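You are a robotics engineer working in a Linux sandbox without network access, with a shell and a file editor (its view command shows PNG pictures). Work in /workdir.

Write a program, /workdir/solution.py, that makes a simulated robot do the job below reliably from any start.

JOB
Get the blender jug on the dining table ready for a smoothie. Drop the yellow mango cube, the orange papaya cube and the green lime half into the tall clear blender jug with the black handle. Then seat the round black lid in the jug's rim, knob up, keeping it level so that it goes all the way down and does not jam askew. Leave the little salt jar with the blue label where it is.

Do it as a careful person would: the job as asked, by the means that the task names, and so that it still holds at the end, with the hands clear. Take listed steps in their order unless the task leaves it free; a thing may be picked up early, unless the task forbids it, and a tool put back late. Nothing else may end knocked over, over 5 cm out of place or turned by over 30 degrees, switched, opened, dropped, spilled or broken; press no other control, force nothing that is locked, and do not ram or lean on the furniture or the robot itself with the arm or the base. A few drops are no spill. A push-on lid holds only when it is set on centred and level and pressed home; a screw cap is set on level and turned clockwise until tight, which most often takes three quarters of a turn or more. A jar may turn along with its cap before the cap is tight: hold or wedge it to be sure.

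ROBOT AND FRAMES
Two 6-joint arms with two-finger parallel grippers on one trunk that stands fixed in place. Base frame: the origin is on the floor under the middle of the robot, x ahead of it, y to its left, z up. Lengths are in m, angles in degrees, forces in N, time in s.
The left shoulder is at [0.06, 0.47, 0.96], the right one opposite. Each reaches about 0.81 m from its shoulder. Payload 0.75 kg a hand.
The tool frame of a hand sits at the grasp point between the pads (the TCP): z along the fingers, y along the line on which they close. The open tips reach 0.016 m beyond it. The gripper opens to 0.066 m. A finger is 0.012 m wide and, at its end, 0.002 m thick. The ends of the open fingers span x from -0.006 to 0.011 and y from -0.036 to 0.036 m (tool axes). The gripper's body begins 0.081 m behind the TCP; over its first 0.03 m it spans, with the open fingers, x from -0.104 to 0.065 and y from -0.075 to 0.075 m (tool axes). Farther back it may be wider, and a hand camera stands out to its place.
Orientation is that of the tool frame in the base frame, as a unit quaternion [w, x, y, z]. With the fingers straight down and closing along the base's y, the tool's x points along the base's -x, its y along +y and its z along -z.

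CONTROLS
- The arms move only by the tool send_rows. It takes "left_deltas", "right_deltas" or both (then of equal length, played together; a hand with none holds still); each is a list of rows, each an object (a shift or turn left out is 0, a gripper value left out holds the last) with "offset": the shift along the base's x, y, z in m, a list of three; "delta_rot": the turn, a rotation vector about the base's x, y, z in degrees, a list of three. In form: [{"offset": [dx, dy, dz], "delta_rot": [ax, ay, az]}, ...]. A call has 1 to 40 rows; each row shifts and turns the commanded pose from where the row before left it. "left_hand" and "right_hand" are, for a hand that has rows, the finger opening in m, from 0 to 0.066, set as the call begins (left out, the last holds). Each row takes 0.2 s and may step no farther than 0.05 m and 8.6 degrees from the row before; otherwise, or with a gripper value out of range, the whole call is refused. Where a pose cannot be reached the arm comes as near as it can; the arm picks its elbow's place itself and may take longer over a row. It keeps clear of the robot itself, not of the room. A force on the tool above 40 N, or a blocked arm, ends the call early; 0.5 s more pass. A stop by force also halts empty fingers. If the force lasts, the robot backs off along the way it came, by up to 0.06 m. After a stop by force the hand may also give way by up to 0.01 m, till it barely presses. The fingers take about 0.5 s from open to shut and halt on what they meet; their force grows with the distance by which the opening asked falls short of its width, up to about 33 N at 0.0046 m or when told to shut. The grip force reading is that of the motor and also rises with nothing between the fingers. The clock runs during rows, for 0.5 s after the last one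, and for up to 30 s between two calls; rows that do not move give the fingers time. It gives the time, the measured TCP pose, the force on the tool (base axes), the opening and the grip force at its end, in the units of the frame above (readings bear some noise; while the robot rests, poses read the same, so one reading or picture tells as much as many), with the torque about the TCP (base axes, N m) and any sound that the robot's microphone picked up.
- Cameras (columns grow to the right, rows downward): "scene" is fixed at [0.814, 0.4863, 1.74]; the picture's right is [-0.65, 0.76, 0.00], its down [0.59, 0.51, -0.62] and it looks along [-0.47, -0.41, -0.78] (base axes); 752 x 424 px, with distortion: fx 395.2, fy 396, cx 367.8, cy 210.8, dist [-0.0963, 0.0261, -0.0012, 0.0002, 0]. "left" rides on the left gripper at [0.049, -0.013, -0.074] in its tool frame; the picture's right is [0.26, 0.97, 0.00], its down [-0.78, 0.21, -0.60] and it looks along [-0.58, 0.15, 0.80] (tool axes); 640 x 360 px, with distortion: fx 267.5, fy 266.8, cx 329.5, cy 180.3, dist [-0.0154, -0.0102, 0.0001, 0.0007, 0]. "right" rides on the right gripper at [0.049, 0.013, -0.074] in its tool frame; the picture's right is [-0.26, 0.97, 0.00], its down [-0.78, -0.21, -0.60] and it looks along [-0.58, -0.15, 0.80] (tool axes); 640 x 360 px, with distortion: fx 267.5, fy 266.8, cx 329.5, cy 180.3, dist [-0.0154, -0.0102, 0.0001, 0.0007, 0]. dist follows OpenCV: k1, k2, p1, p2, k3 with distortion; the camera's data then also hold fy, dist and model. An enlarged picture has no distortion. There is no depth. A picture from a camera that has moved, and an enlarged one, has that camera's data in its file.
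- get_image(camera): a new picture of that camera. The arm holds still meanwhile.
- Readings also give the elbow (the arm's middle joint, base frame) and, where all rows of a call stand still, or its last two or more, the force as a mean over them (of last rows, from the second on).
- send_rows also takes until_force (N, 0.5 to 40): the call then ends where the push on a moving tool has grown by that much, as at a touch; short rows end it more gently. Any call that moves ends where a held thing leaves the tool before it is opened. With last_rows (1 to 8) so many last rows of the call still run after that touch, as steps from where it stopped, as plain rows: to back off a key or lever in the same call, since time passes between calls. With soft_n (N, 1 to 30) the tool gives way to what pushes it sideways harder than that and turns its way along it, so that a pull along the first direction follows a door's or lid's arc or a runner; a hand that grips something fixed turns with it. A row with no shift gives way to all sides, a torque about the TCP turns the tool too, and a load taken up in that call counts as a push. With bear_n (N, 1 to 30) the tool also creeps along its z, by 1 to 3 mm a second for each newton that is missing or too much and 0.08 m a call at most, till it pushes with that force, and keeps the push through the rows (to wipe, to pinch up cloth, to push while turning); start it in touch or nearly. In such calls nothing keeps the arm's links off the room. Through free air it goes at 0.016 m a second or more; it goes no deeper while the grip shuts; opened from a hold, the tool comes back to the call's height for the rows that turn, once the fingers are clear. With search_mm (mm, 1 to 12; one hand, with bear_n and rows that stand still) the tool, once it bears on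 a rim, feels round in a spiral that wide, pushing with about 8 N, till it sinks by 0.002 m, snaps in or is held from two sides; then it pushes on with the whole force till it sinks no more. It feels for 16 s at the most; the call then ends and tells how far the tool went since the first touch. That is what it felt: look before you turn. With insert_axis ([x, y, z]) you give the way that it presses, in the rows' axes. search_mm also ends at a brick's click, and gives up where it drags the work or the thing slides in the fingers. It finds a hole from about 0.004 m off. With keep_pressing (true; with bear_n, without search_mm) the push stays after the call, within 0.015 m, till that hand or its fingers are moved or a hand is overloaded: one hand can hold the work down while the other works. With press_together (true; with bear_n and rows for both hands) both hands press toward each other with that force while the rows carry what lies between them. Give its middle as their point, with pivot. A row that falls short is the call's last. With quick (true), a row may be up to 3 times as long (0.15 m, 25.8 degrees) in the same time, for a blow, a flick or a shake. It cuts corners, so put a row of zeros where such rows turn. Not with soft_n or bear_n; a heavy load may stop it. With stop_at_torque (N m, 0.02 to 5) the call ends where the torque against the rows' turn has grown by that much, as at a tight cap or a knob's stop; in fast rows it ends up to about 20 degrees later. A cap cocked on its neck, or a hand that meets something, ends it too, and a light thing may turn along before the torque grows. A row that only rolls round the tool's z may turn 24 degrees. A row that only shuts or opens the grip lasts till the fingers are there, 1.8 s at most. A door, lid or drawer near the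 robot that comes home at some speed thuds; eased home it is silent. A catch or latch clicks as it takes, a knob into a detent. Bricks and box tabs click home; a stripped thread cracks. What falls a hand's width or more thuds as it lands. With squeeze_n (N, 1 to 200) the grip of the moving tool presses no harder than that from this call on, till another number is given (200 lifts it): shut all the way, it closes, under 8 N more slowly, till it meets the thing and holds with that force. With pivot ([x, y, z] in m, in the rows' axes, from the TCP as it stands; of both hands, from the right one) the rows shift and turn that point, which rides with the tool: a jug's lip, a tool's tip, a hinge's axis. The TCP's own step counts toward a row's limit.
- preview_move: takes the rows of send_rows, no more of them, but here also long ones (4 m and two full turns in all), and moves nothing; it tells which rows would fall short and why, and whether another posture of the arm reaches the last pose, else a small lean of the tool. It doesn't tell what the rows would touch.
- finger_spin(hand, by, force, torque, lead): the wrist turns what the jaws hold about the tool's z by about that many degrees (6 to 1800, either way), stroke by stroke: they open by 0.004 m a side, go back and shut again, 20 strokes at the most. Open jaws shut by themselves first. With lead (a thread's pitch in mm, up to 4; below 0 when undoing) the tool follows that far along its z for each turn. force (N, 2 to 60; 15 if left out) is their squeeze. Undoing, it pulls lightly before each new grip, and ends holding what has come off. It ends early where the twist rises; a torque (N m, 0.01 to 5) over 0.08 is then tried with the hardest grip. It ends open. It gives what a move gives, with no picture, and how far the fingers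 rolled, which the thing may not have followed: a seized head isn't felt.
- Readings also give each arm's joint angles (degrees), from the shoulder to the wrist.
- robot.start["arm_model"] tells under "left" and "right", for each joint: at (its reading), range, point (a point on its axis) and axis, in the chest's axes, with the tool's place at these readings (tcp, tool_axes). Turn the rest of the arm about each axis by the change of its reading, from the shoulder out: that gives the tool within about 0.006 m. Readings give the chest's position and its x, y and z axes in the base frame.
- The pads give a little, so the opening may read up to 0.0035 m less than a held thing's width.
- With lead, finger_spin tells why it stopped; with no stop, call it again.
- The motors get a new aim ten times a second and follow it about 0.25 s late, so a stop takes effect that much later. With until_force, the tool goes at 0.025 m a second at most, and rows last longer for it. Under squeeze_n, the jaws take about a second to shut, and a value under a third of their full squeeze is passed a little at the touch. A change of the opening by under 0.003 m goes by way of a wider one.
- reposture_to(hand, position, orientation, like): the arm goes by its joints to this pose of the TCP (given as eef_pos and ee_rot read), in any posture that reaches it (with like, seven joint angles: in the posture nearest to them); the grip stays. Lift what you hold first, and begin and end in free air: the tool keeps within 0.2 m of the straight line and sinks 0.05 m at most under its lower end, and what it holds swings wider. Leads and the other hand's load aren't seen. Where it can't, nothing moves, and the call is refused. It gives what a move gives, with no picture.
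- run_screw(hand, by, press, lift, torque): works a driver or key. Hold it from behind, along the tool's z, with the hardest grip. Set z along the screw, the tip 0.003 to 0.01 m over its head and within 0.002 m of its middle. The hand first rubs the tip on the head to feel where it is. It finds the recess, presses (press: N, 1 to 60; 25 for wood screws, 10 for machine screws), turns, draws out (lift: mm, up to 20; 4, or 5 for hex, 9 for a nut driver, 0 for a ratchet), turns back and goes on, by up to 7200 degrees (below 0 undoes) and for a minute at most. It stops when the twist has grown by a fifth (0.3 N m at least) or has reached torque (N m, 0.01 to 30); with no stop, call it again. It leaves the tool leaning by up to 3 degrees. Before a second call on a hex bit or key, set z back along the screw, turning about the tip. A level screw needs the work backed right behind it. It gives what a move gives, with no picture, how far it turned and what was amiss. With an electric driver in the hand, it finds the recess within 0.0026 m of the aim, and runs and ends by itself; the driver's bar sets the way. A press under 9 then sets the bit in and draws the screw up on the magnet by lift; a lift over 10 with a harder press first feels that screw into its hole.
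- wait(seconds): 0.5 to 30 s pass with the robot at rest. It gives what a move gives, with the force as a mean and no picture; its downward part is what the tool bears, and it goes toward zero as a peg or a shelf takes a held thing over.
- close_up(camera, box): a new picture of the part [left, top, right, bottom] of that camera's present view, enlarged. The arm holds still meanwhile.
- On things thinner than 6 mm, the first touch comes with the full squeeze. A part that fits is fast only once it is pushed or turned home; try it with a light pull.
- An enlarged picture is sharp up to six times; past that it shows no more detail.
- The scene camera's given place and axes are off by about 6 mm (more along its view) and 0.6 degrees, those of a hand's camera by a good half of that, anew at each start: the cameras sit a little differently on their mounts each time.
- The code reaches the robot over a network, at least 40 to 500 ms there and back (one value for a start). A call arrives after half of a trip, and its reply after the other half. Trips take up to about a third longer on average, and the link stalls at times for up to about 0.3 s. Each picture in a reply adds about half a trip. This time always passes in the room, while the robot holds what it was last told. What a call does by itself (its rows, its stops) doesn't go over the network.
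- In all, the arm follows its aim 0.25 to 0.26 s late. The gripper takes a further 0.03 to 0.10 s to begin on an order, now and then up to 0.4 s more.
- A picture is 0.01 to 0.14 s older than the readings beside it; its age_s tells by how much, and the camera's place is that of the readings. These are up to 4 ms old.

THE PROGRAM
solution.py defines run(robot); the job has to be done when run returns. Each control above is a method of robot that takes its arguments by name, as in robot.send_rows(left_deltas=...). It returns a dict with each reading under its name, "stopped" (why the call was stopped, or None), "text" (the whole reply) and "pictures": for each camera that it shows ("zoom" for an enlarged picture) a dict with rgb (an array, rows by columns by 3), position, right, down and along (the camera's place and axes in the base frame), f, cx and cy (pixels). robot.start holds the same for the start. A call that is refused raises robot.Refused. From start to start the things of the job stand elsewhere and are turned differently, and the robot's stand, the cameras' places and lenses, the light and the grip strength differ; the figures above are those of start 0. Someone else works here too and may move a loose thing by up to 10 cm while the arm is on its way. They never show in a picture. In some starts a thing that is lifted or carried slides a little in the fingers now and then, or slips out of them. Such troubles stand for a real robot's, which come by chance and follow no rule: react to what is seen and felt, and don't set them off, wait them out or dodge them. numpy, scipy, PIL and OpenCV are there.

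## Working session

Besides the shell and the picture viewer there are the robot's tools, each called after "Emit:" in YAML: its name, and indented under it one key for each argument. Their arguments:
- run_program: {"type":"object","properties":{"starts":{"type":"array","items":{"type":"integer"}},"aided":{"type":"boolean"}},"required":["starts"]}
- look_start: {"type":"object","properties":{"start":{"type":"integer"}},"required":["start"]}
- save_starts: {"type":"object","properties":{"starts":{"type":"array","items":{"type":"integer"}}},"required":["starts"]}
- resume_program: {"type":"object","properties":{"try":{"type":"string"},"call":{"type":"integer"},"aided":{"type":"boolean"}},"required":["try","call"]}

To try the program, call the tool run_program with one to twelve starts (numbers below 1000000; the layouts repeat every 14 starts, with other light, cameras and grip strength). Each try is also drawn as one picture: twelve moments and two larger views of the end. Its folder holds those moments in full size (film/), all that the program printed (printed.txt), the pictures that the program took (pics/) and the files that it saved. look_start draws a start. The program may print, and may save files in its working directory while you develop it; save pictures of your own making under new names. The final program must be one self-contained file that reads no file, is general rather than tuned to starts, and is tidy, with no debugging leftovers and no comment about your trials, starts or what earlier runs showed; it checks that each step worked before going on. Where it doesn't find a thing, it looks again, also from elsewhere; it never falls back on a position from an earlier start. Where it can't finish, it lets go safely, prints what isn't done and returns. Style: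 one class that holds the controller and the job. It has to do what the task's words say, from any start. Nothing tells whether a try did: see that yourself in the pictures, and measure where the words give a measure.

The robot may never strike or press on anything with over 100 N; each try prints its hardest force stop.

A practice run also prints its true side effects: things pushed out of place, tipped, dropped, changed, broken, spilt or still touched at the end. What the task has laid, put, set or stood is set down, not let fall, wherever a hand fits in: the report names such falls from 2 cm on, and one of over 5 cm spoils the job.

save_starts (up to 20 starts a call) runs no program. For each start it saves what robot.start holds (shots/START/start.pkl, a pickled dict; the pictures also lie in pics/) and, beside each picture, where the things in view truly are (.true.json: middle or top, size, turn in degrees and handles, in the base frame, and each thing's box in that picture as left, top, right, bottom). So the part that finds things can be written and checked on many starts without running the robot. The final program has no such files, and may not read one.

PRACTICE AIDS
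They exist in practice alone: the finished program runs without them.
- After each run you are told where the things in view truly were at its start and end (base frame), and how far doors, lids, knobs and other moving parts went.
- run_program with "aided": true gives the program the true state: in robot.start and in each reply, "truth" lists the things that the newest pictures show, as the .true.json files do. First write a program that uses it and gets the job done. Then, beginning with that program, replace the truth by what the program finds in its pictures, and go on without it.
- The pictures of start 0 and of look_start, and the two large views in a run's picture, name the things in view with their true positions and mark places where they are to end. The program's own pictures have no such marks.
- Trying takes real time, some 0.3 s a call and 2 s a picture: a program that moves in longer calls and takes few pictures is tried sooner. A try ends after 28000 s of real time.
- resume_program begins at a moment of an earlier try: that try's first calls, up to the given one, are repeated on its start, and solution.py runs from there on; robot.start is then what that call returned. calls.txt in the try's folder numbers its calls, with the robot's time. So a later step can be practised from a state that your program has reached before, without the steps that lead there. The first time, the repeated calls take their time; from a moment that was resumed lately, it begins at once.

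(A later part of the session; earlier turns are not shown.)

```bash
cd /workdir; ls; wc -l src/*.py; cat src/f_job.py
```

```text
dev
pics
runs
shots
solution.py
src
start0
   22 src/a_head.py
   38 src/b_shapes.py
  218 src/c_vision.py
  130 src/d_find.py
  117 src/e_arm.py
  780 src/f_job.py
 1305 total


# ---------------------------------------------------------------- the job

TRIES = 5
ON_TABLE = (0.02, 0.02, 0.004, 0.01, 0.01, 1e-3)  # spread of a pose that is sought on the table
ANYWHERE = (0.02, 0.02, 0.02, 0.06, 0.06, 1e-3)
STANDOFFS = ((0.12, 0.025), (0.04, 0.005), (0.0, 0.004))  # how far back from a grasp the hand looks; the miss allowed
HIGH_OVER_RIM, LOW_OVER_RIM = 0.075, 0.02  # where a fruit is carried to, and where it is let go
SEAT = (JUG_HEIGHT - PLUG_DEPTH) * UP  # the seated lid's foot, from the jug's
HOVER, NEAR, HOME = PLUG_DEPTH + 0.035, PLUG_DEPTH + 0.007, -0.004  # heights of the lid above its seat
STEEPEST_TILT = 62 * DEG  # any more and the hand's camera touches the lid


class SmoothieJob:
    """Holds the controller of both arms, what is known of the table, and the steps of the job."""

    def __init__(self, robot):
        self.robot = robot
        self.state = robot.start
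        self.command = {hand: self.joints(hand) for hand in HANDS}
        self.lag = {hand: LAG.copy() for hand in HANDS}
        self.held = dict.fromkeys(HANDS)
        self.load = {hand: np.zeros((0, 4)) for hand in HANDS}  # balls that cover what a hand holds
        self.grip_pose = {}  # where a held thing's foot and its axis lie in the tool frame
        self.mount = {hand: Fit(np.zeros(6), share=0.6) for hand in HANDS}  # errors of the hand cameras' places
        self.scene_shift = np.zeros(3)  # takes the scene camera's frame to that of the arms
        self.cameras = {}  # the newest whole view of each camera
        self.things = {}  # the poses of what stands on the table
        self.lost = set()  # things that are no longer where they were last seen
        self.scene_spots = {}  # where the newest scene picture plainly showed things, without the shift
        self.handle = np.arange(0, 360, 20) * DEG
        self.jug_seen_by = {}  # the jug's pose in each camera that watches the lid go on
        self.failed_grasps = collections.defaultdict(list)  # the tool axes with which a thing could not be taken
        self.in_jug = set()
        self.lid_seated = False

    # ------------------------------------------------------------ moving

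    def pose(self, hand):
        w, x, y, z = self.state[hand + "_ee_rot"]
        return np.array(self.state[hand + "_eef_pos"], float), Rotation.from_quat([x, y, z, w]).as_matrix()

    def joints(self, hand):
        twist = self.state[hand + "_joint angles"][4] * DEG
        return joint_angles(hand, *self.pose(hand), -twist if hand == "left" else twist)

    def send(self, hand, commands, **options):
        """Commands joint angles one after the other and lets the arm come to rest. False if it was stopped."""
        rows = []
        for command in commands:
            rows += rows_between(hand, self.command[hand], command)
            self.command[hand] = command
        rows.append({"offset": [0.0, 0.0, 0.0]})
        for first in range(0, len(rows), 40):
            self.state = self.robot.send_rows(**{hand + "_deltas": rows[first:first + 40]}, **options)
            if self.state["stopped"]:
                self.command[hand] = self.joints(hand)
                return False
        return True

    def follow(self, hand, path, step=0.035):
        """Goes through joint angles, commanding each joint ahead by what its friction and sag hold it back."""
        start = previous = self.joints(hand)
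        lead, lag = self.command[hand] - start, self.lag[hand]
        backward, moved, commands = np.zeros(6, int), np.zeros(6, bool), []
        for goal in path:
            moving = np.abs(goal - previous) * LEVERS > 0.0004
            backward = np.where(moving, goal < previous, backward)
            lead = np.where(moving, -lag[backward, range(6)], lead)
            count = int(1.4 * travel(goal - previous) / step) + 1
            shares = np.arange(1, count + 1) / count
            commands += [previous + (goal - previous) * moving * (s - 0.1 * np.sin(2 * np.pi * s)) + lead for s in shares]
            previous, moved = goal, moved | moving
        if not self.send(hand, commands):
            return False
        reached = self.joints(hand)
        surprise = (reached - self.command[hand] - lag[backward, range(6)]) * moved
        stuck = moved & (np.abs(reached - start) < 0.3 * np.abs(previous - start))
        lag[backward, range(6)] += surprise + 0.08 * stuck * (2 * backward - 1) * (LAG[1] - LAG[0])
        other = lag[1 - backward, range(6)] + surprise * (np.abs(previous - start) > 3 * DEG)
        width = np.clip((lag[backward, range(6)] - other) * (2 * backward - 1), 0.2 * (LAG[1] - LAG[0]), 2 * (LAG[1] - LAG[0]))
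        lag[1 - backward, range(6)] = lag[backward, range(6)] - width * (2 * backward - 1)
        return True

    def settle(self, hand, goal, tolerance):
        for _ in range(4):
            if np.linalg.norm(tool_pose(hand, goal)[0] - self.pose(hand)[0]) < tolerance:
                break
            if not self.follow(hand, [goal]):
                return False
        return True

    def move(self, hand, goal, tolerance=0.006, ignore=None, step=0.035):
        """Goes to joint angles by a way that keeps clear of things. False if there is none or the arm was stopped."""
        for slowing in (1, 2, 3):
            path = None if goal is None else self.route(hand, goal, ignore)
            if path is None:
                return False
            if self.follow(hand, path, step / slowing) and self.settle(hand, goal, tolerance):
                return True
            if not self.stopped_by_friction(hand):
                break
        return False

    def stopped_by_friction(self, hand):
        """Whether the last stop was for the force that a stretched arm reads, with nothing near enough to touch."""
        joints = self.joints(hand)
        return ("force" in (self.state["stopped"] or "") and joints[2] < EASY_ELBOW + 15 * DEG
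                and self.clearance(hand, joints)[0] > 0.015)

    def shift(self, hand, offset, step=0.02):
        """Moves the tool by an offset, or by as much of it as can be reached."""
        position, axes = self.pose(hand)
        now = self.joints(hand)
        for share in (1.0, 0.7, 0.4, 0.2):
            if np.linalg.norm(position + share * offset - HAND * axes[:, 2] - SHOULDERS[hand]) < REACH + 0.004:
                return self.follow(hand, [joint_angles(hand, position + share * offset, axes, now[3])], step)
        return False

    def back_off(self, hand, distance=0.06):
        """Draws the hand back along its fingers and upward."""
        return self.shift(hand, distance * unit(0.7 * UP - self.pose(hand)[1][:, 2]))

    def park(self, hand):
        goal = reaching_upright(hand, SHOULDERS[hand] + (0.24, 0.0, 0.2))
        return travel(goal - self.joints(hand)) < 0.03 or self.move(hand, goal, 0.03, step=0.045)

    def obstacles(self, ignore):
        """Upright cylinders (x, y, radius, top) that cover the things."""
        sizes = {"jug": (JUG_RADIUS, JUG_HEIGHT), "lid": (LID_RADIUS, 0.04), "salt": (JAR_RADIUS, JAR_HEIGHT)}
        cylinders = [(*SHOULDERS["left"][:2], 0.0, TABLE - 1)]
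        for name, pose in self.things.items():
            if name == ignore:
                continue
            radius, height = sizes.get(name, (0.025, 0.027))
            cylinders.append((*pose[:2], radius, pose[2] + height))
            if name == "jug":
                cylinders += [(*(pose[:3] + 0.095 * level_direction(yaw))[:2], 0.025, TABLE + 0.187) for yaw in self.handle]
        return np.array(cylinders)

    def clearance(self, hand, joints, ignore=None, table=True):
        """The least gap from the arm and its load to the things and the other arm, for rows of joint angles."""
        middles, radii = arm_balls(hand, joints, self.load[hand])
        cylinders = self.obstacles(ignore)
        beside = np.linalg.norm(middles[:, :, None, :2] - cylinders[:, :2], axis=-1) - cylinders[:, 2]
        above = middles[:, :, 2:] - cylinders[:, 3]
        gaps = (np.hypot(beside.clip(0), above.clip(0)) + np.maximum(beside, above).clip(max=0)).min(-1)
        others, other_radii = arm_balls(OTHER[hand], self.joints(OTHER[hand]), self.load[OTHER[hand]])
        gaps = np.minimum(gaps, (np.linalg.norm(middles[:, :, None] - others[0], axis=-1) - other_radii).min(-1))
        if table:
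            gaps = np.minimum(gaps, middles[:, :, 2] - TABLE)
        return (gaps - radii).min(-1)

    def waypoints(self, hand, ends):
        """Joint angles to go by between two others: above and behind each, and high and drawn in."""
        points, poses = [], [tool_pose(hand, end) for end in ends]
        for end, (position, axes) in zip(ends, poses):
            for offset in (0.06 * UP, 0.14 * UP, 0.22 * UP, -0.08 * axes[:, 2], 0.1 * UP - 0.12 * axes[:, 2]):
                points.append(reaching(hand, position + offset, axes))
        tilt = min(np.arctan2(np.hypot(*axes[:2, 2]), -axes[2, 2]) for _, axes in poses)
        for azimuth in np.linspace(ends[0][0], ends[1][0], 3):
            for radius, height in ((0.3, 1.02), (0.3, 1.16), (0.45, 1.02), (0.45, 1.14), (0.58, 1.13), (0.66, 1.12)):
                spot = SHOULDERS[hand] * (1, 1, 0) + radius * level_direction(azimuth) + height * UP
                points.append(reaching_upright(hand, spot, tilt))
        return [point for point in points if point is not None]

    def route(self, hand, goal, ignore):
        """The cheapest path to the goal over waypoints, or None. Nearness to things and strain cost extra."""
        ends = np.array([self.joints(hand), goal])
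        nodes = np.array([*ends, *self.waypoints(hand, ends)]) if travel(goal - ends[0]) > 0.02 else ends
        end_gaps, end_places = self.clearance(hand, ends, ignore), arm_frames(hand, ends)[2]
        queue, visited = [(0.0, 0.0, [0])], set()
        while queue:
            _, cost, path = heapq.heappop(queue)
            if path[-1] == 1:
                return list(nodes[path[1:]])
            if path[-1] in visited:
                continue
            visited.add(path[-1])
            samples = np.linspace(nodes[path[-1]], nodes, 24, axis=1).reshape(-1, 6)
            gaps = self.clearance(hand, samples, ignore)
            from_ends = np.linalg.norm(arm_frames(hand, samples)[2][:, None] - end_places, axis=-1)
            needed = np.minimum((end_gaps + 0.15 * from_ends).min(1) - 0.006, 0.025)
            free = (gaps > needed).reshape(len(nodes), -1).all(1)
            extra = (((0.06 - gaps).clip(0) / 0.02) ** 2 + strain(samples)).reshape(len(nodes), -1).mean(1)
            costs = cost + travel(nodes - nodes[path[-1]]) * (1 + extra) + 0.08
            for k in np.flatnonzero(free):
                if k not in visited:
                    heapq.heappush(queue, (costs[k] + travel(goal - nodes[k]), costs[k], path + [int(k)]))
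        return None

    # ------------------------------------------------------------ gripping

    def set_fingers(self, hand, opening, **options):
        return self.send(hand, [self.command[hand]], **{hand + "_hand": opening}, **options)

    def grip(self, hand, name):
        """Shuts the fingers on a thing and lifts it. False if they come up empty."""
        self.set_fingers(hand, 0.0, squeeze_n=200 if name == "lid" else 15)
        position, axes = self.pose(hand)
        foot = self.things.pop(name)[:3]
        if name == "lid":
            balls = [(*(foot + 0.056 * level_direction(a) + 0.016 * UP), 0.018) for a in np.arange(0, 360, 30) * DEG]
        else:
            balls = [(*(foot + 0.012 * UP), 0.028 if name == "lime" else 0.02)]
        self.held[hand], self.load[hand] = name, np.array(balls)
        self.load[hand][:, :3] = (self.load[hand][:, :3] - position) @ axes
        self.grip_pose[hand] = (foot - position) @ axes, UP @ axes
        if name == "lid" and abs(self.state[hand + "_gripper_width"] - KNOB_WIDTH) > 0.006:
            self.release(hand)
        self.shift(hand, 0.05 * (UP if name == "lid" else -axes[:, 2]), 0.015)
        return self.holds(hand)

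    def holds(self, hand):
        """Whether the hand still has its load; if it has not, it is opened."""
        if self.held[hand] and self.state["stopped"]:
            self.set_fingers(hand, 0.0)
        if self.held[hand] and self.state[hand + "_gripper_width"] < 0.012:
            self.release(hand)
        return self.held[hand] is not None

    def release(self, hand):
        self.held[hand], self.load[hand] = None, np.zeros((0, 4))
        for _ in range(3):
            self.set_fingers(hand, OPEN)
            if self.state[hand + "_gripper_width"] > OPEN - 0.003:
                break

    def load_pose(self, hand):
        """Where the foot of the held thing is, and where its axis points."""
        position, axes = self.pose(hand)
        return position + axes @ self.grip_pose[hand][0], axes @ self.grip_pose[hand][1]

    def placing(self, hand, foot, levelling=1.0):
        """Joint angles that bring the held thing's foot to a place, upright as far as the levelling says."""
        axes = turn(levelling * np.cross(self.load_pose(hand)[1], UP)) @ self.pose(hand)[1]
        for _ in range(3):
            position = foot - axes @ self.grip_pose[hand][0]
            ahead = axes[:, 2] if axes[2, 2] > -0.97 else -axes[:, 0]
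            axes = turn(UP * (bearing(hand, position) - np.arctan2(ahead[1], ahead[0]))) @ axes
        return reaching(hand, foot - axes @ self.grip_pose[hand][0], axes)

    def put_down(self, hand, near):
        """Sets the held thing down on a free part of the table, close to a place if it can."""
        options = []
        for spot in itertools.product(np.arange(0.35, 0.56, 0.04), np.arange(-0.22, 0.35, 0.04), [TABLE]):
            above, down = (self.placing(hand, np.array(spot) + height * UP) for height in (0.05, -0.002))
            if above is not None and down is not None:
                gap = self.clearance(hand, [above, down], table=False).min()
                options.append((np.linalg.norm(spot[:2] - near[:2]) + 20 * max(0.05 - gap, 0), spot, above, down))
        for _, spot, above, down in sorted(options, key=lambda option: option[0])[:3]:
            if self.move(hand, above) and self.follow(hand, [down], 0.008):
                self.things[self.held[hand]] = upright(spot)
                self.release(hand)
                return self.back_off(hand)
            if not self.holds(hand):
                break
        return False

    # ------------------------------------------------------------ looking

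    def view_of(self, camera, picture):
        """A picture with its camera's place corrected and the robot's own parts marked as hidden."""
        view = make_view(picture)
        if camera == "scene":
            view["origin"] += self.scene_shift
< truncated lines 283-506 >
...lowed = STANDOFFS[stage]
            if grasp is None or self.approach(hand, name, grasp, standoff) is None:
                grasp = self.choose_grasp(hand, name, tilts)[1]
            if grasp is None or not self.move(hand, self.approach(hand, name, grasp, standoff), allowed / 2,
                                              name if stage else None, 0.035 if stage < 2 else 0.012):
                break
            aimed = self.things[name].copy()
            if stage == 0:
                self.survey()
            seen = self.look_closely(hand, name, 0.005 if stage else 0.012)
            if seen is not None:
                self.things[name] = seen
                self.lost.discard(name)
                self.align_scene(name, 0.012 if stage else 0.04)
            elif stage == 0 and np.linalg.norm(self.things[name][:2] - aimed[:2]) < 0.02:
                self.lost.add(name)
                break
            elif stage == 2 and self.failed_grasps[name]:  # the fingers will tell whether it is there
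                return self.grip(hand, name)
            position, axes = self.pose(hand)
            miss = np.inf if seen is None else np.linalg.norm(self.grasp_point(name, axes) - standoff * axes[:, 2] - position)
            if stage == 0:
                stage, grasp = int(miss < allowed), None
            elif miss < allowed and stage == 2:
                return self.grip(hand, name)
            elif miss < allowed:
                stage += 1
            elif miss > 0.03 or (stage == 2 and miss > 0.009):
                self.failed_grasps[name].append(axes)
                self.back_off(hand, 0.04)
                stage, grasp = (0, None) if miss > 0.03 else (1, grasp)
        self.failed_grasps[name].append(self.pose(hand)[1])
        if stage:
            self.back_off(hand)
        return False

    # ------------------------------------------------------------ fruit

    def over_rim(self, hand, rim, least_height):
        """Joint angles that hold a fruit over the middle of the rim, as low as leaves the hand clear of it; or None."""
        ring = rim + lathe((JUG_RADIUS, 0.0), steps=36)
        for short, more in itertools.product((0.0, 0.012, 0.025), (0.0, 0.01, 0.02, 0.03, 0.045, -0.015)):
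            spot = rim - short * level_direction(bearing(hand, rim)) + (least_height + more) * UP
            joints = reaching_upright(hand, spot, 30 * DEG)
            if joints is not None:
                middles, radii = arm_balls(hand, joints, np.zeros((0, 4)))
                if (np.linalg.norm(middles[0, :, None] - ring, axis=-1).min(1) - radii).min() > 0.02:
                    return joints
        return None

    def rim_from_fruit(self, hand):
        """The middle of the rim in the arm's frame, from where the newest scene picture has it and the held fruit."""
        rim, fruit = self.things["jug"][:3] + JUG_HEIGHT * UP, self.pose(hand)[0]
        seen = held_fruit(self.cameras["scene"], self.held[hand], fruit)
        return rim if seen is None else rim + fruit - seen

    def drop_in_jug(self, hand):
        """Carries the held fruit over the jug, and lets it go from low down once the jug is seen to be under it."""
        rim, height = self.things["jug"][:3] + JUG_HEIGHT * UP, HIGH_OVER_RIM
        for _ in range(2 * TRIES):
            arrived = self.move(hand, self.over_rim(hand, rim, height), 0.005,
                                step=0.035 if height == HIGH_OVER_RIM else 0.015)
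            if not self.holds(hand) or not self.find("jug"):
                return False
            aimed, rim = rim, self.rim_from_fruit(hand)
            miss = np.linalg.norm(rim - aimed)
            if arrived and height == LOW_OVER_RIM and miss < 0.012:
                self.release(hand)
                self.shift(hand, 0.04 * UP)
                return True
            height = LOW_OVER_RIM if arrived and miss < 0.03 else HIGH_OVER_RIM
        return False

    def add_fruit(self, name):
        """Gets a fruit into the jug, picking it up anew as often as it slips or lands beside it."""
        tilts, dropped = np.arange(0, 51, 5) * DEG, False
        for attempt in range(TRIES + 1):
            if not self.find(name, 6 if dropped else 18):
                return dropped
            if name in self.in_jug or attempt == TRIES or not self.knows("jug") and not self.find("jug"):
                break
            rim = self.things["jug"][:3] + JUG_HEIGHT * UP
            costs = {hand: self.choose_grasp(hand, name, tilts)[0]
                     + 100 * (self.over_rim(hand, rim, HIGH_OVER_RIM) is None) for hand in HANDS}
            hand = min(HANDS, key=costs.get)
            self.park(OTHER[hand])
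            if self.take(hand, name, tilts):
                dropped = costs[hand] < 100 and self.drop_in_jug(hand)
                if self.holds(hand):
                    self.put_down(hand, np.array([0.38, 0.0]))
                    if self.held[hand]:
                        break
            self.park(hand)
        return name in self.in_jug

    # ------------------------------------------------------------ lid

    def seating_tilts(self, hand):
        """The tilts of the fingers with which a hand can hold the lid level over the jug."""
        knob = self.things["jug"][:3] + SEAT + (HOVER + KNOB_MIDDLE + 0.015) * UP
        joints = reaching_upright(hand, knob, 25 * DEG, 48 * DEG)
        return [] if joints is None else np.arange(np.pi - joints[[1, 2, 4]].sum(), STEEPEST_TILT + 0.01, 4 * DEG)

    def post_watcher(self, watcher):
        """Brings a hand to watch the jug, and measures the jug in its view and in the scene's."""
        self.jug_seen_by = {}
        if self.find("jug"):
            seen = {"scene": self.things["jug"]}
            if self.move(watcher, self.watching(watcher), 0.02):
                self.wait(0.5)
                seen[watcher] = self.locate(self.look(watcher), "jug", ANYWHERE)
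            for camera, pose in seen.items():
                if pose is not None:
                    view = self.without_lid(self.zoom(camera, pose[:3], JUG_HEIGHT + 0.08, 0.085))
                    fit = best_fit(view, jug_edges(view), [pose], ANYWHERE, 0.008)
                    if fit.share > 0.55 and fit.found > 70:
                        self.jug_seen_by[camera] = fit.pose
        return bool(self.jug_seen_by)

    def wait(self, seconds):
        self.state = self.robot.wait(seconds=seconds)

    def measure_in(self, camera, expected, reach):
        """The lid's offset from its seat and its lean, with their covariance, from one picture; or None."""
        jug = self.jug_seen_by[camera]
        view = self.zoom(camera, jug[:3], JUG_HEIGHT + 0.08, 0.085)
        guess = np.r_[place(jug, SEAT + expected[:3]), jug[3:5] + expected[3:], 0.0]
        lid = best_fit(view, lid_edges(view), [guess], (0.02, 0.02, 0.02, 0.15, 0.15, 1e-3), reach, retries=50)
        if lid.share < 0.5 or lid.found < 30:
            return None
        view = self.without_lid(view, lid.pose)
        again = best_fit(view, jug_edges(view), [jug], (0.01, 0.01, 0.0005, 0.002, 0.002, 1e-3), 0.006)
        if again.share < 0.55 or again.found < 30:
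            return None
        if np.linalg.norm(again.pose[:2] - jug[:2]) > 0.002:
            jug = self.jug_seen_by[camera] = again.pose
        offset = (lid.pose[:3] - jug[:3]) @ turn([*jug[3:5], 0]) - SEAT
        line = np.r_[lid.pose[:3] - view["origin"], 0, 0]
        doubt = lid.covariance[:5, :5] + np.outer(line, line) * 0.005 ** 2 + np.diag(np.square([4e-4] * 3 + [0.01] * 2))
        return np.r_[offset, lid.pose[3:5] - jug[3:5]], doubt

    def measure_lid(self, expected, reach=0.008):
        """The lid's offset from its seat (x, y, z) and its lean (about x, y) from the watching cameras, or None."""
        results = [result for camera in self.jug_seen_by if (result := self.measure_in(camera, expected, reach))]
        if not results:
            return None
        weights = [np.linalg.inv(doubt) for _, doubt in results]
        return np.linalg.solve(sum(weights), sum(w @ value for w, (value, _) in zip(weights, results)))

    def measure_held_lid(self, hand, reach):
        """Measures the held lid, and sets the jug's place and the lid's lean in the hand to match."""
        foot, axis = self.load_pose(hand)
        measured = self.measure_lid(np.r_[foot - self.things["jug"][:3] - SEAT, np.cross(UP, axis)[:2]], reach)
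        if measured is not None:
            self.things["jug"][:3] = foot - measured[:3] - SEAT
            self.grip_pose[hand] = self.grip_pose[hand][0], turn([*measured[3:], 0]) @ UP @ self.pose(hand)[1]
        return measured

    def lid_at(self, hand, height, short=0.0):
        """Joint angles that hold the lid at a height over its seat, as level as the arm can, or None."""
        seat = self.things["jug"][:3] + SEAT
        foot = seat + height * UP - short * level_direction(bearing(hand, seat))
        return next((joints for levelling in (1.0, 0.7, 0.4, 0.0)
                     if (joints := self.placing(hand, foot, levelling)) is not None), None)

    def is_home(self, measured):
        return (measured is not None and np.linalg.norm(measured[:2]) < 0.008 and measured[2] < 0.003
                and np.linalg.norm(measured[3:]) < 2.2 * DEG)

    def line_up_lid(self, hand):
        """Brings the lid level and centred to just above the rim. False if that cannot be done or seen."""
        height = HOVER
        if not self.move(hand, self.lid_at(hand, height), 0.003, step=0.025):
            return False
        for attempt in range(9):
            measured = self.measure_held_lid(hand, 0.01 if attempt else 0.02) if self.holds(hand) else None
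            if measured is None:
                return False
            aside, lean = np.linalg.norm(measured[:2]), np.linalg.norm(measured[3:])
            if height == NEAR and aside < 0.0012 + 0.0002 * attempt and lean < (1 + 0.3 * attempt) * DEG:
                return True
            height = NEAR if aside < 0.012 and lean < 4 * DEG else HOVER
            goal = self.lid_at(hand, height)
            if goal is None or not (self.follow(hand, [goal], 0.01) and self.settle(hand, goal, 0.0009)):
                return False
        return False

    def press_lid_home(self, hand):
        """Lowers the lined-up lid into the rim and presses it lightly. Whether it is then seen to be home."""
        free_lag, home = self.lag[hand].copy(), False
        path = [self.lid_at(hand, height) for height in (PLUG_DEPTH, PLUG_DEPTH / 3, HOME)]
        for _ in range(3):
            if any(joints is None for joints in path) or not self.follow(hand, path, 0.004) or not self.holds(hand):
                break
            measured = self.measure_held_lid(hand, 0.008)
            if measured is None or measured[2] > PLUG_DEPTH - 0.003 or np.linalg.norm(measured[3:]) > 4 * DEG:
                break
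            if self.is_home(measured) and len(path) == 1:
                home = True
                break
            path = [self.lid_at(hand, min(measured[2], 0) + HOME)]
        self.lag[hand] = free_lag
        self.send(hand, [self.joints(hand) - free_lag.mean(0)])
        return home

    def seat_lid(self, hand):
        """Seats the held lid while the other hand and the scene camera watch, lets go and checks it."""
        for _ in range(3):
            if not self.holds(hand) or not self.move(hand, self.lid_at(hand, HOVER + 0.02, 0.2), 0.015):
                return
            if not self.holds(hand) or not self.post_watcher(OTHER[hand]):
                return
            if self.line_up_lid(hand) and self.press_lid_home(hand):
                self.release(hand)
                self.things["lid"] = upright(self.things["jug"][:3] + SEAT)
                self.back_off(hand, 0.07)
                self.park(hand)
                return
            self.shift(hand, 0.03 * UP)

    def check_lid(self):
        """Looks whether the lid, with no hand on it, sits in the rim; if it lies askew there, notes its pose."""
        measured = self.measure_lid(np.zeros(5), 0.012)
        self.lid_seated = self.is_home(measured)
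        if measured is not None:
            self.things["lid"] = np.r_[self.things["jug"][:3] + SEAT + measured[:3], measured[3:], 0.0]
        else:
            self.things.pop("lid", None)

    def close_jug(self):
        """Gets the lid seated, by way of a place on the table where the hand that reaches the jug can take it."""
        for _ in range(TRIES):
            if self.lid_seated or not (self.find("jug") and (self.knows("lid") or self.find("lid"))):
                return
            tilts = {hand: self.seating_tilts(hand) for hand in HANDS}
            able = [hand for hand in HANDS if len(tilts[hand])]
            if not able:
                return
            costs = {hand: self.choose_grasp(hand, "lid", tilts[hand])[0] for hand in HANDS}
            direct = min(costs.values()) < np.inf
            if not direct:
                tilts = dict.fromkeys(HANDS, np.arange(25, 61, 5) * DEG)
                costs = {hand: self.choose_grasp(hand, "lid", tilts[hand])[0] for hand in HANDS}
            hand = min(HANDS, key=costs.get)
            self.park(OTHER[hand])
            self.jug_seen_by = {}
            if self.take(hand, "lid", tilts[hand]) and direct:
                self.seat_lid(hand)
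            if self.holds(hand):
                self.park(OTHER[hand])
                if not self.put_down(hand, np.array([0.4, 0.3 * SHOULDERS[able[0]][1]])) and self.held[hand]:
                    return
            elif self.jug_seen_by:
                self.park(hand)
                self.check_lid()
            for hand in HANDS:
                self.park(hand)

    # ------------------------------------------------------------ all of it

    def finish(self):
        """Sets down whatever is still held and takes both hands clear."""
        for hand in HANDS:
            if self.holds(hand):
                self.put_down(hand, self.pose(hand)[0])
            self.park(hand)

    def run(self):
        added = []
        try:
            for hand in HANDS:
                self.look(hand, self.robot.start["pictures"][hand])
            self.survey(self.robot.start["pictures"]["scene"])
            self.find("salt", looks=1)
            added = [name for name in FRUITS if self.add_fruit(name)]
            if len(added) == len(FRUITS):
                self.close_jug()
        except self.robot.Refused as refusal:
            print("A call was refused:", refusal)
        self.finish()
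        for name in FRUITS:
            if name not in added:
                print(f"Not done: the {name} is not in the jug.")
            elif name not in self.in_jug:
                print(f"Not sure: the {name} was let go over the jug but not seen in it.")
        print("The lid is seated." if self.lid_seated else "Not done: the lid is not seated.")


def run(robot):
    SmoothieJob(robot).run()
```

```bash
cd /workdir; sed -n 280,510p src/f_job.py
```

```text
        return view

    def check_mount(self, hand, picture):
        """Finds from the fingers in a picture where the camera truly sits on its hand."""
        view, (position, axes) = make_view(picture), self.pose(hand)
        view["origin"], view["axes"] = (view["origin"] - position) @ axes, axes.T @ view["axes"]
        edges = finger_edges(view, self.state[hand + "_gripper_width"])
        fit = best_fit(view, edges, [np.zeros(6)], (0.004, 0.004, 0.004, 0.003, 0.003, 0.006), 0.008)
        if fit.share > self.mount[hand].share:
            self.mount[hand] = fit

    def look(self, camera, picture=None):
        picture = picture or self.robot.get_image(camera=camera)["pictures"][camera]
        if camera in HANDS and self.held[camera] is None and self.mount[camera].share < 0.85:
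            self.check_mount(camera, picture)
        self.cameras[camera] = self.view_of(camera, picture)
        return self.cameras[camera]

    def zoom(self, camera, foot, height, radius):
        """An enlarged view of an upright cylinder; the camera has not moved since its last whole view."""
        whole = self.cameras[camera]
        pixels = project(whole, foot + lathe((radius, -0.02), (radius, height), steps=12))
        size = whole["hidden"].shape[::-1]
        low = np.clip(pixels.min(0), 0, np.subtract(size, 40))
        box = [int(edge) for edge in (*low, *np.clip(pixels.max(0), low + 40, size))]
        return self.view_of(camera, self.robot.close_up(camera=camera, box=box)["pictures"]["zoom"])

    def without_lid(self, view, pose=None):
        """The view with the lid counted as hidden: at a given pose, or else if it is held or on the jug."""
        if pose is None and "lid" in self.things and self.things["lid"][2] > TABLE + 0.1:
            pose = self.things["lid"]
        for hand in HANDS:
            if pose is None and self.held[hand] == "lid":
                pose = upright(self.load_pose(hand)[0])
        if pose is None:
            return view
        return dict(view, hidden=paint(view, view["hidden"].copy(), place(pose, np.vstack(LID)), view["f"][0] / 100))

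    def locate(self, view, name, sigma=ON_TABLE):
        """The jug's or the lid's pose in a view, sought at its last place and then all over the table, or None."""
        view = self.without_lid(view)
        edges, parts = (jug_edges(view), [FOOT]) if name == "jug" else (lid_edges(view), LID)
        if name in self.things:
            fit = best_fit(view, edges, [self.things[name]], sigma, 0.012)
            if fit.share > 0.68 and fit.found > 40:
                return fit.pose
        fit = best_fit(view, edges, [upright(spot) for spot in dark_places(view, parts, WORK_AREA, 8)], sigma, 0.015)
        return fit.pose if fit.share > 0.6 and fit.found > (90 if name == "jug" else 50) else None

    def sightings(self, view, names):
        """The poses of those of the named things that a view shows on the table. Notes the fruit that it shows in the jug."""
        found = {name: self.locate(view, name) for name in {"jug", "lid"} & {"jug", *names}}
        jug = self.things.get("jug") if found["jug"] is None else found["jug"]
        found = {name: standing(pose) for name, pose in found.items() if pose is not None and name in names}
        for name, middle in colour_patches(view):
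            if name in names and name not in found and (jug is None or not is_in_jug(view, middle, jug)):
                found[name] = standing(middle)
        if jug is not None:
            self.note_contents(view, jug, names - set(found))
        return found

    def note_contents(self, view, jug, names):
        for name, middle in colour_patches(view, 0.35):
            name = "mango" if name == "salt" else name  # the glass can pass for the salt jar's body
            if name in names and not self.knows(name) and is_in_jug(view, middle, jug):
                self.in_jug.add(name)
                self.things.pop(name, None)

    def loose_things(self):
        """The things that are to be sought on the table."""
        names = {"jug", "lid", "salt", *FRUITS} - set(self.held.values()) - self.in_jug
        return {name for name in names if name not in self.things or self.things[name][2] < TABLE + 0.1}

    def survey(self, picture=None):
        """Brings what is known of the table up to date with the scene camera."""
        view, names = self.look("scene", picture), self.loose_things()
        found, last_jug = self.sightings(view, names), self.things.get("jug")
        self.scene_spots = {}
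        for name in names & {*found, *self.things}:
            pose = found.get(name, self.things.get(name))
            around = pose[:3] + lathe((0.05 if name in ("jug", "lid") else 0.015, 0.02), steps=12)
            plain = visible(view, project(view, around)).mean() > 0.7
            if name in found and (plain or name not in self.things or name in self.lost
                                  or np.linalg.norm(pose[:2] - self.things[name][:2]) > 0.01):
                self.things[name] = np.r_[pose[:5], self.things.get(name, pose)[5]]
                self.lost.discard(name)
                if plain:
                    self.scene_spots[name] = pose[:3] - self.scene_shift
            elif name not in found and plain:
                self.lost.add(name)
        if "jug" in found and (last_jug is None or np.linalg.norm(found["jug"][:2] - last_jug[:2]) > 0.01):
            self.study_jug(first=last_jug is None)

    def study_jug(self, first):
        """Finds the handle in an enlarged view. The jug's size also shows how far off the scene camera's height is."""
        view = self.without_lid(self.zoom("scene", self.things["jug"][:3], JUG_HEIGHT + 0.01, 0.125))
        fit = best_fit(view, jug_edges(view), [self.things["jug"]], (0.02, 0.02, 0.012, 0.012, 0.012, 1e-3), 0.01)
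        self.handle = handle_directions(view, fit.pose) if fit.share > 0.6 else np.arange(0, 360, 20) * DEG
        if first and fit.share > 0.7:
            self.scene_shift[2] += TABLE - fit.pose[2]
            self.survey()

    def watching(self, hand):
        """Joint angles from which the hand's camera sees the whole jug between its fingers, or None."""
        rim, options = self.things["jug"][:3] + JUG_HEIGHT * UP, []
        for swing, distance, tilt in itertools.product((0, -20, 20, -40, 40), (0.215, 0.26), (22, 30)):
            azimuth = bearing(hand, rim) + swing * DEG
            position = rim - distance * level_direction(azimuth) + distance * np.tan((45 - tilt) * DEG) * UP
            joints = reaching(hand, position + 0.01 * UP, tool_axes(azimuth, tilt * DEG))
            if joints is not None and self.clearance(hand, joints)[0] > 0.04:
                options.append(joints)
        return options[0] if options else None

    def lookouts(self, name):
        """Hands with joint angles from which to search the table, and for a fruit first the jug."""
        if name in FRUITS and "jug" in self.things:
            yield from ((hand, self.watching(hand)) for hand in HANDS)
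        for radius, azimuth in itertools.product((0.28, 0.42), (-45, -15, -75, 10)):
            for hand, side in (("left", 1), ("right", -1)):
                spot = SHOULDERS[hand] + radius * level_direction(side * azimuth * DEG) + 0.21 * UP
                yield hand, reaching_upright(hand, spot)

    def knows(self, name):
        return name in self.in_jug or (name in self.things and name not in self.lost)

    def find(self, name, looks=18):
        """Makes sure where a thing is: by the scene camera and, if that fails, by the hands' cameras from elsewhere."""
        self.survey()
        if name in FRUITS and not self.knows(name) and self.knows("jug"):
            self.note_contents(self.zoom("scene", self.things["jug"][:3], JUG_HEIGHT, 0.1), self.things["jug"], {name})
        for hand, joints in itertools.islice(self.lookouts(name), looks):
            if self.knows(name):
                break
            if self.held[hand] is None and self.move(hand, joints, 0.03):
                found = self.sightings(self.look(hand), {other for other in self.loose_things() if not self.knows(other)})
                self.things.update(found)
                self.lost -= set(found)
                self.park(hand)
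        return self.knows(name)

    def look_closely(self, hand, name, spread):
        """A thing's pose as the hand's camera sees it, or None. The spread is the doubt in its height."""
        view, last = self.look(hand), self.things[name]
        if name == "lid":
            edges, sigma = lid_edges(view, with_knob=True), (0.02, 0.02, spread, 0.06, 0.06, 1e-3)
            fit = best_fit(view, edges, [last], sigma, 0.012, retries=120)
            if fit.score < 25:
                spots = dark_places(view, LID, [last[:2] - 0.12, last[:2] + 0.12], 6)
                fit = best_fit(view, edges, [upright(spot) for spot in spots], sigma, 0.012, retries=60)
            return fit.pose if fit.share > 0.55 and fit.score > 25 else None
        patches = colour_patches(view)
        if "salt" not in self.things:
            self.things.update({kind: standing(middle) for kind, middle in patches if kind == "salt"})
        middles = [middle for kind, middle in patches if kind == name and np.linalg.norm(middle[:2] - last[:2]) < 0.15]
        if not middles:
            return None
        line = middles[0] - view["origin"]
        guess = standing(middles[0])[:3] + line * (last[2] - TABLE) / line[2]
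        shapes, yaws = (DOMES, [0]) if name == "lime" else (CUBES, np.arange(0, 180, 30) * DEG)
        sigma = (0.01, 0.01, spread, 0.02, 0.02, 1e-3 if name == "lime" else 0.5)
        fits = [best_fit(view, fruit_edges(view, name, shape), [upright(guess, yaw) for yaw in yaws], sigma, 0.006)
                for shape in shapes]
        fit = max(fits, key=lambda fit: fit.share + 0.1 * (fit is fits[0]))
        return fit.pose if fit.share > 0.5 else upright(guess, last[5])

    def align_scene(self, name, limit):
        """Shifts the scene camera's frame so that it has a thing where the hand has just seen it."""
        if name in self.scene_spots:
            change = (self.things[name][:3] - self.scene_spots[name] - self.scene_shift) * (1, 1, 0)
            if np.linalg.norm(change) < limit and np.linalg.norm((self.scene_shift + change)[:2]) < 0.045:
                self.scene_shift += change
                for other in set(self.things) - {name}:
                    self.things[other][:3] += change

    # ------------------------------------------------------------ picking up

    def grasp_point(self, name, axes):
        """Where the tool must be to hold a thing with these axes."""
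        pose = self.things[name]
        if name == "lid":
            return pose[:3] + (KNOB_MIDDLE + 0.004) * UP - axes @ (PADS + 0.002 * UP)
        return pose[:3] + 0.0125 * UP - axes @ PADS

    def approach(self, hand, name, grasp, standoff):
        """Joint angles that stand back from a grasp, which is a swing from the arm's plane and a tilt."""
        axes = tool_axes(bearing(hand, self.things[name]) + grasp[0], grasp[1])
        return reaching(hand, self.grasp_point(name, axes) - standoff * axes[:, 2], axes)

    def choose_grasp(self, hand, name, tilts):
        """The best grasp, after its cost: clear of other things, upright, and square on a cube."""
        pose, now, best = self.things[name], self.pose(hand)[1], (np.inf, None)
        for swing, tilt in itertools.product(sorted(np.arange(-90, 91, 7.5) * DEG, key=abs), tilts):
            azimuth = bearing(hand, pose) + swing
            askew = abs((azimuth - pose[5] + 45 * DEG) % (90 * DEG) - 45 * DEG) if name in ("mango", "papaya") else 0
            axes = tool_axes(azimuth, tilt)
            cost = 0.5 * abs(swing) + tilt + (askew / (12 * DEG)) ** 2 + 0.1 * np.linalg.norm(axes - now)
            cost += sum(np.exp(-4 * np.sum((axes - failed) ** 2)) for failed in self.failed_grasps[name])
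            if cost < best[0]:
                joints = [self.approach(hand, name, (swing, tilt), standoff) for standoff in (-0.01, 0.04, 0.08, 0.13)]
                if all(angles is not None for angles in joints):
                    gap = self.clearance(hand, joints, name, table=False).min()
                    cost += (max(0.04 - gap, 0) / 0.012) ** 2 + 2 * np.ptp(np.array(joints)[:, 3])
                    cost += 0.4 * strain(joints).max()
                    if gap > 0.004 and cost < best[0]:
                        best = (cost, (swing, tilt))
        return best

    def take(self, hand, name, tilts):
        """Steers the hand onto a thing, looking at it from ever closer, then grips and lifts it."""
        stage, grasp = 0, None
        for _ in range(14):
            standoff, allowed = STANDOFFS[stage]
            if grasp is None or self.approach(hand, name, grasp, standoff) is None:
                grasp = self.choose_grasp(hand, name, tilts)[1]
            if grasp is None or not self.move(hand, self.approach(hand, name, grasp, standoff), allowed / 2,
                                              name if stage else None, 0.035 if stage < 2 else 0.012):
                break
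            aimed = self.things[name].copy()
            if stage == 0:
                self.survey()
            seen = self.look_closely(hand, name, 0.005 if stage else 0.012)
            if seen is not None:
                self.things[name] = seen
                self.lost.discard(name)
                self.align_scene(name, 0.012 if stage else 0.04)
            elif stage == 0 and np.linalg.norm(self.things[name][:2] - aimed[:2]) < 0.02:
                self.lost.add(name)
                break
            elif stage == 2 and self.failed_grasps[name]:  # the fingers will tell whether it is there
                return self.grip(hand, name)
            position, axes = self.pose(hand)
```

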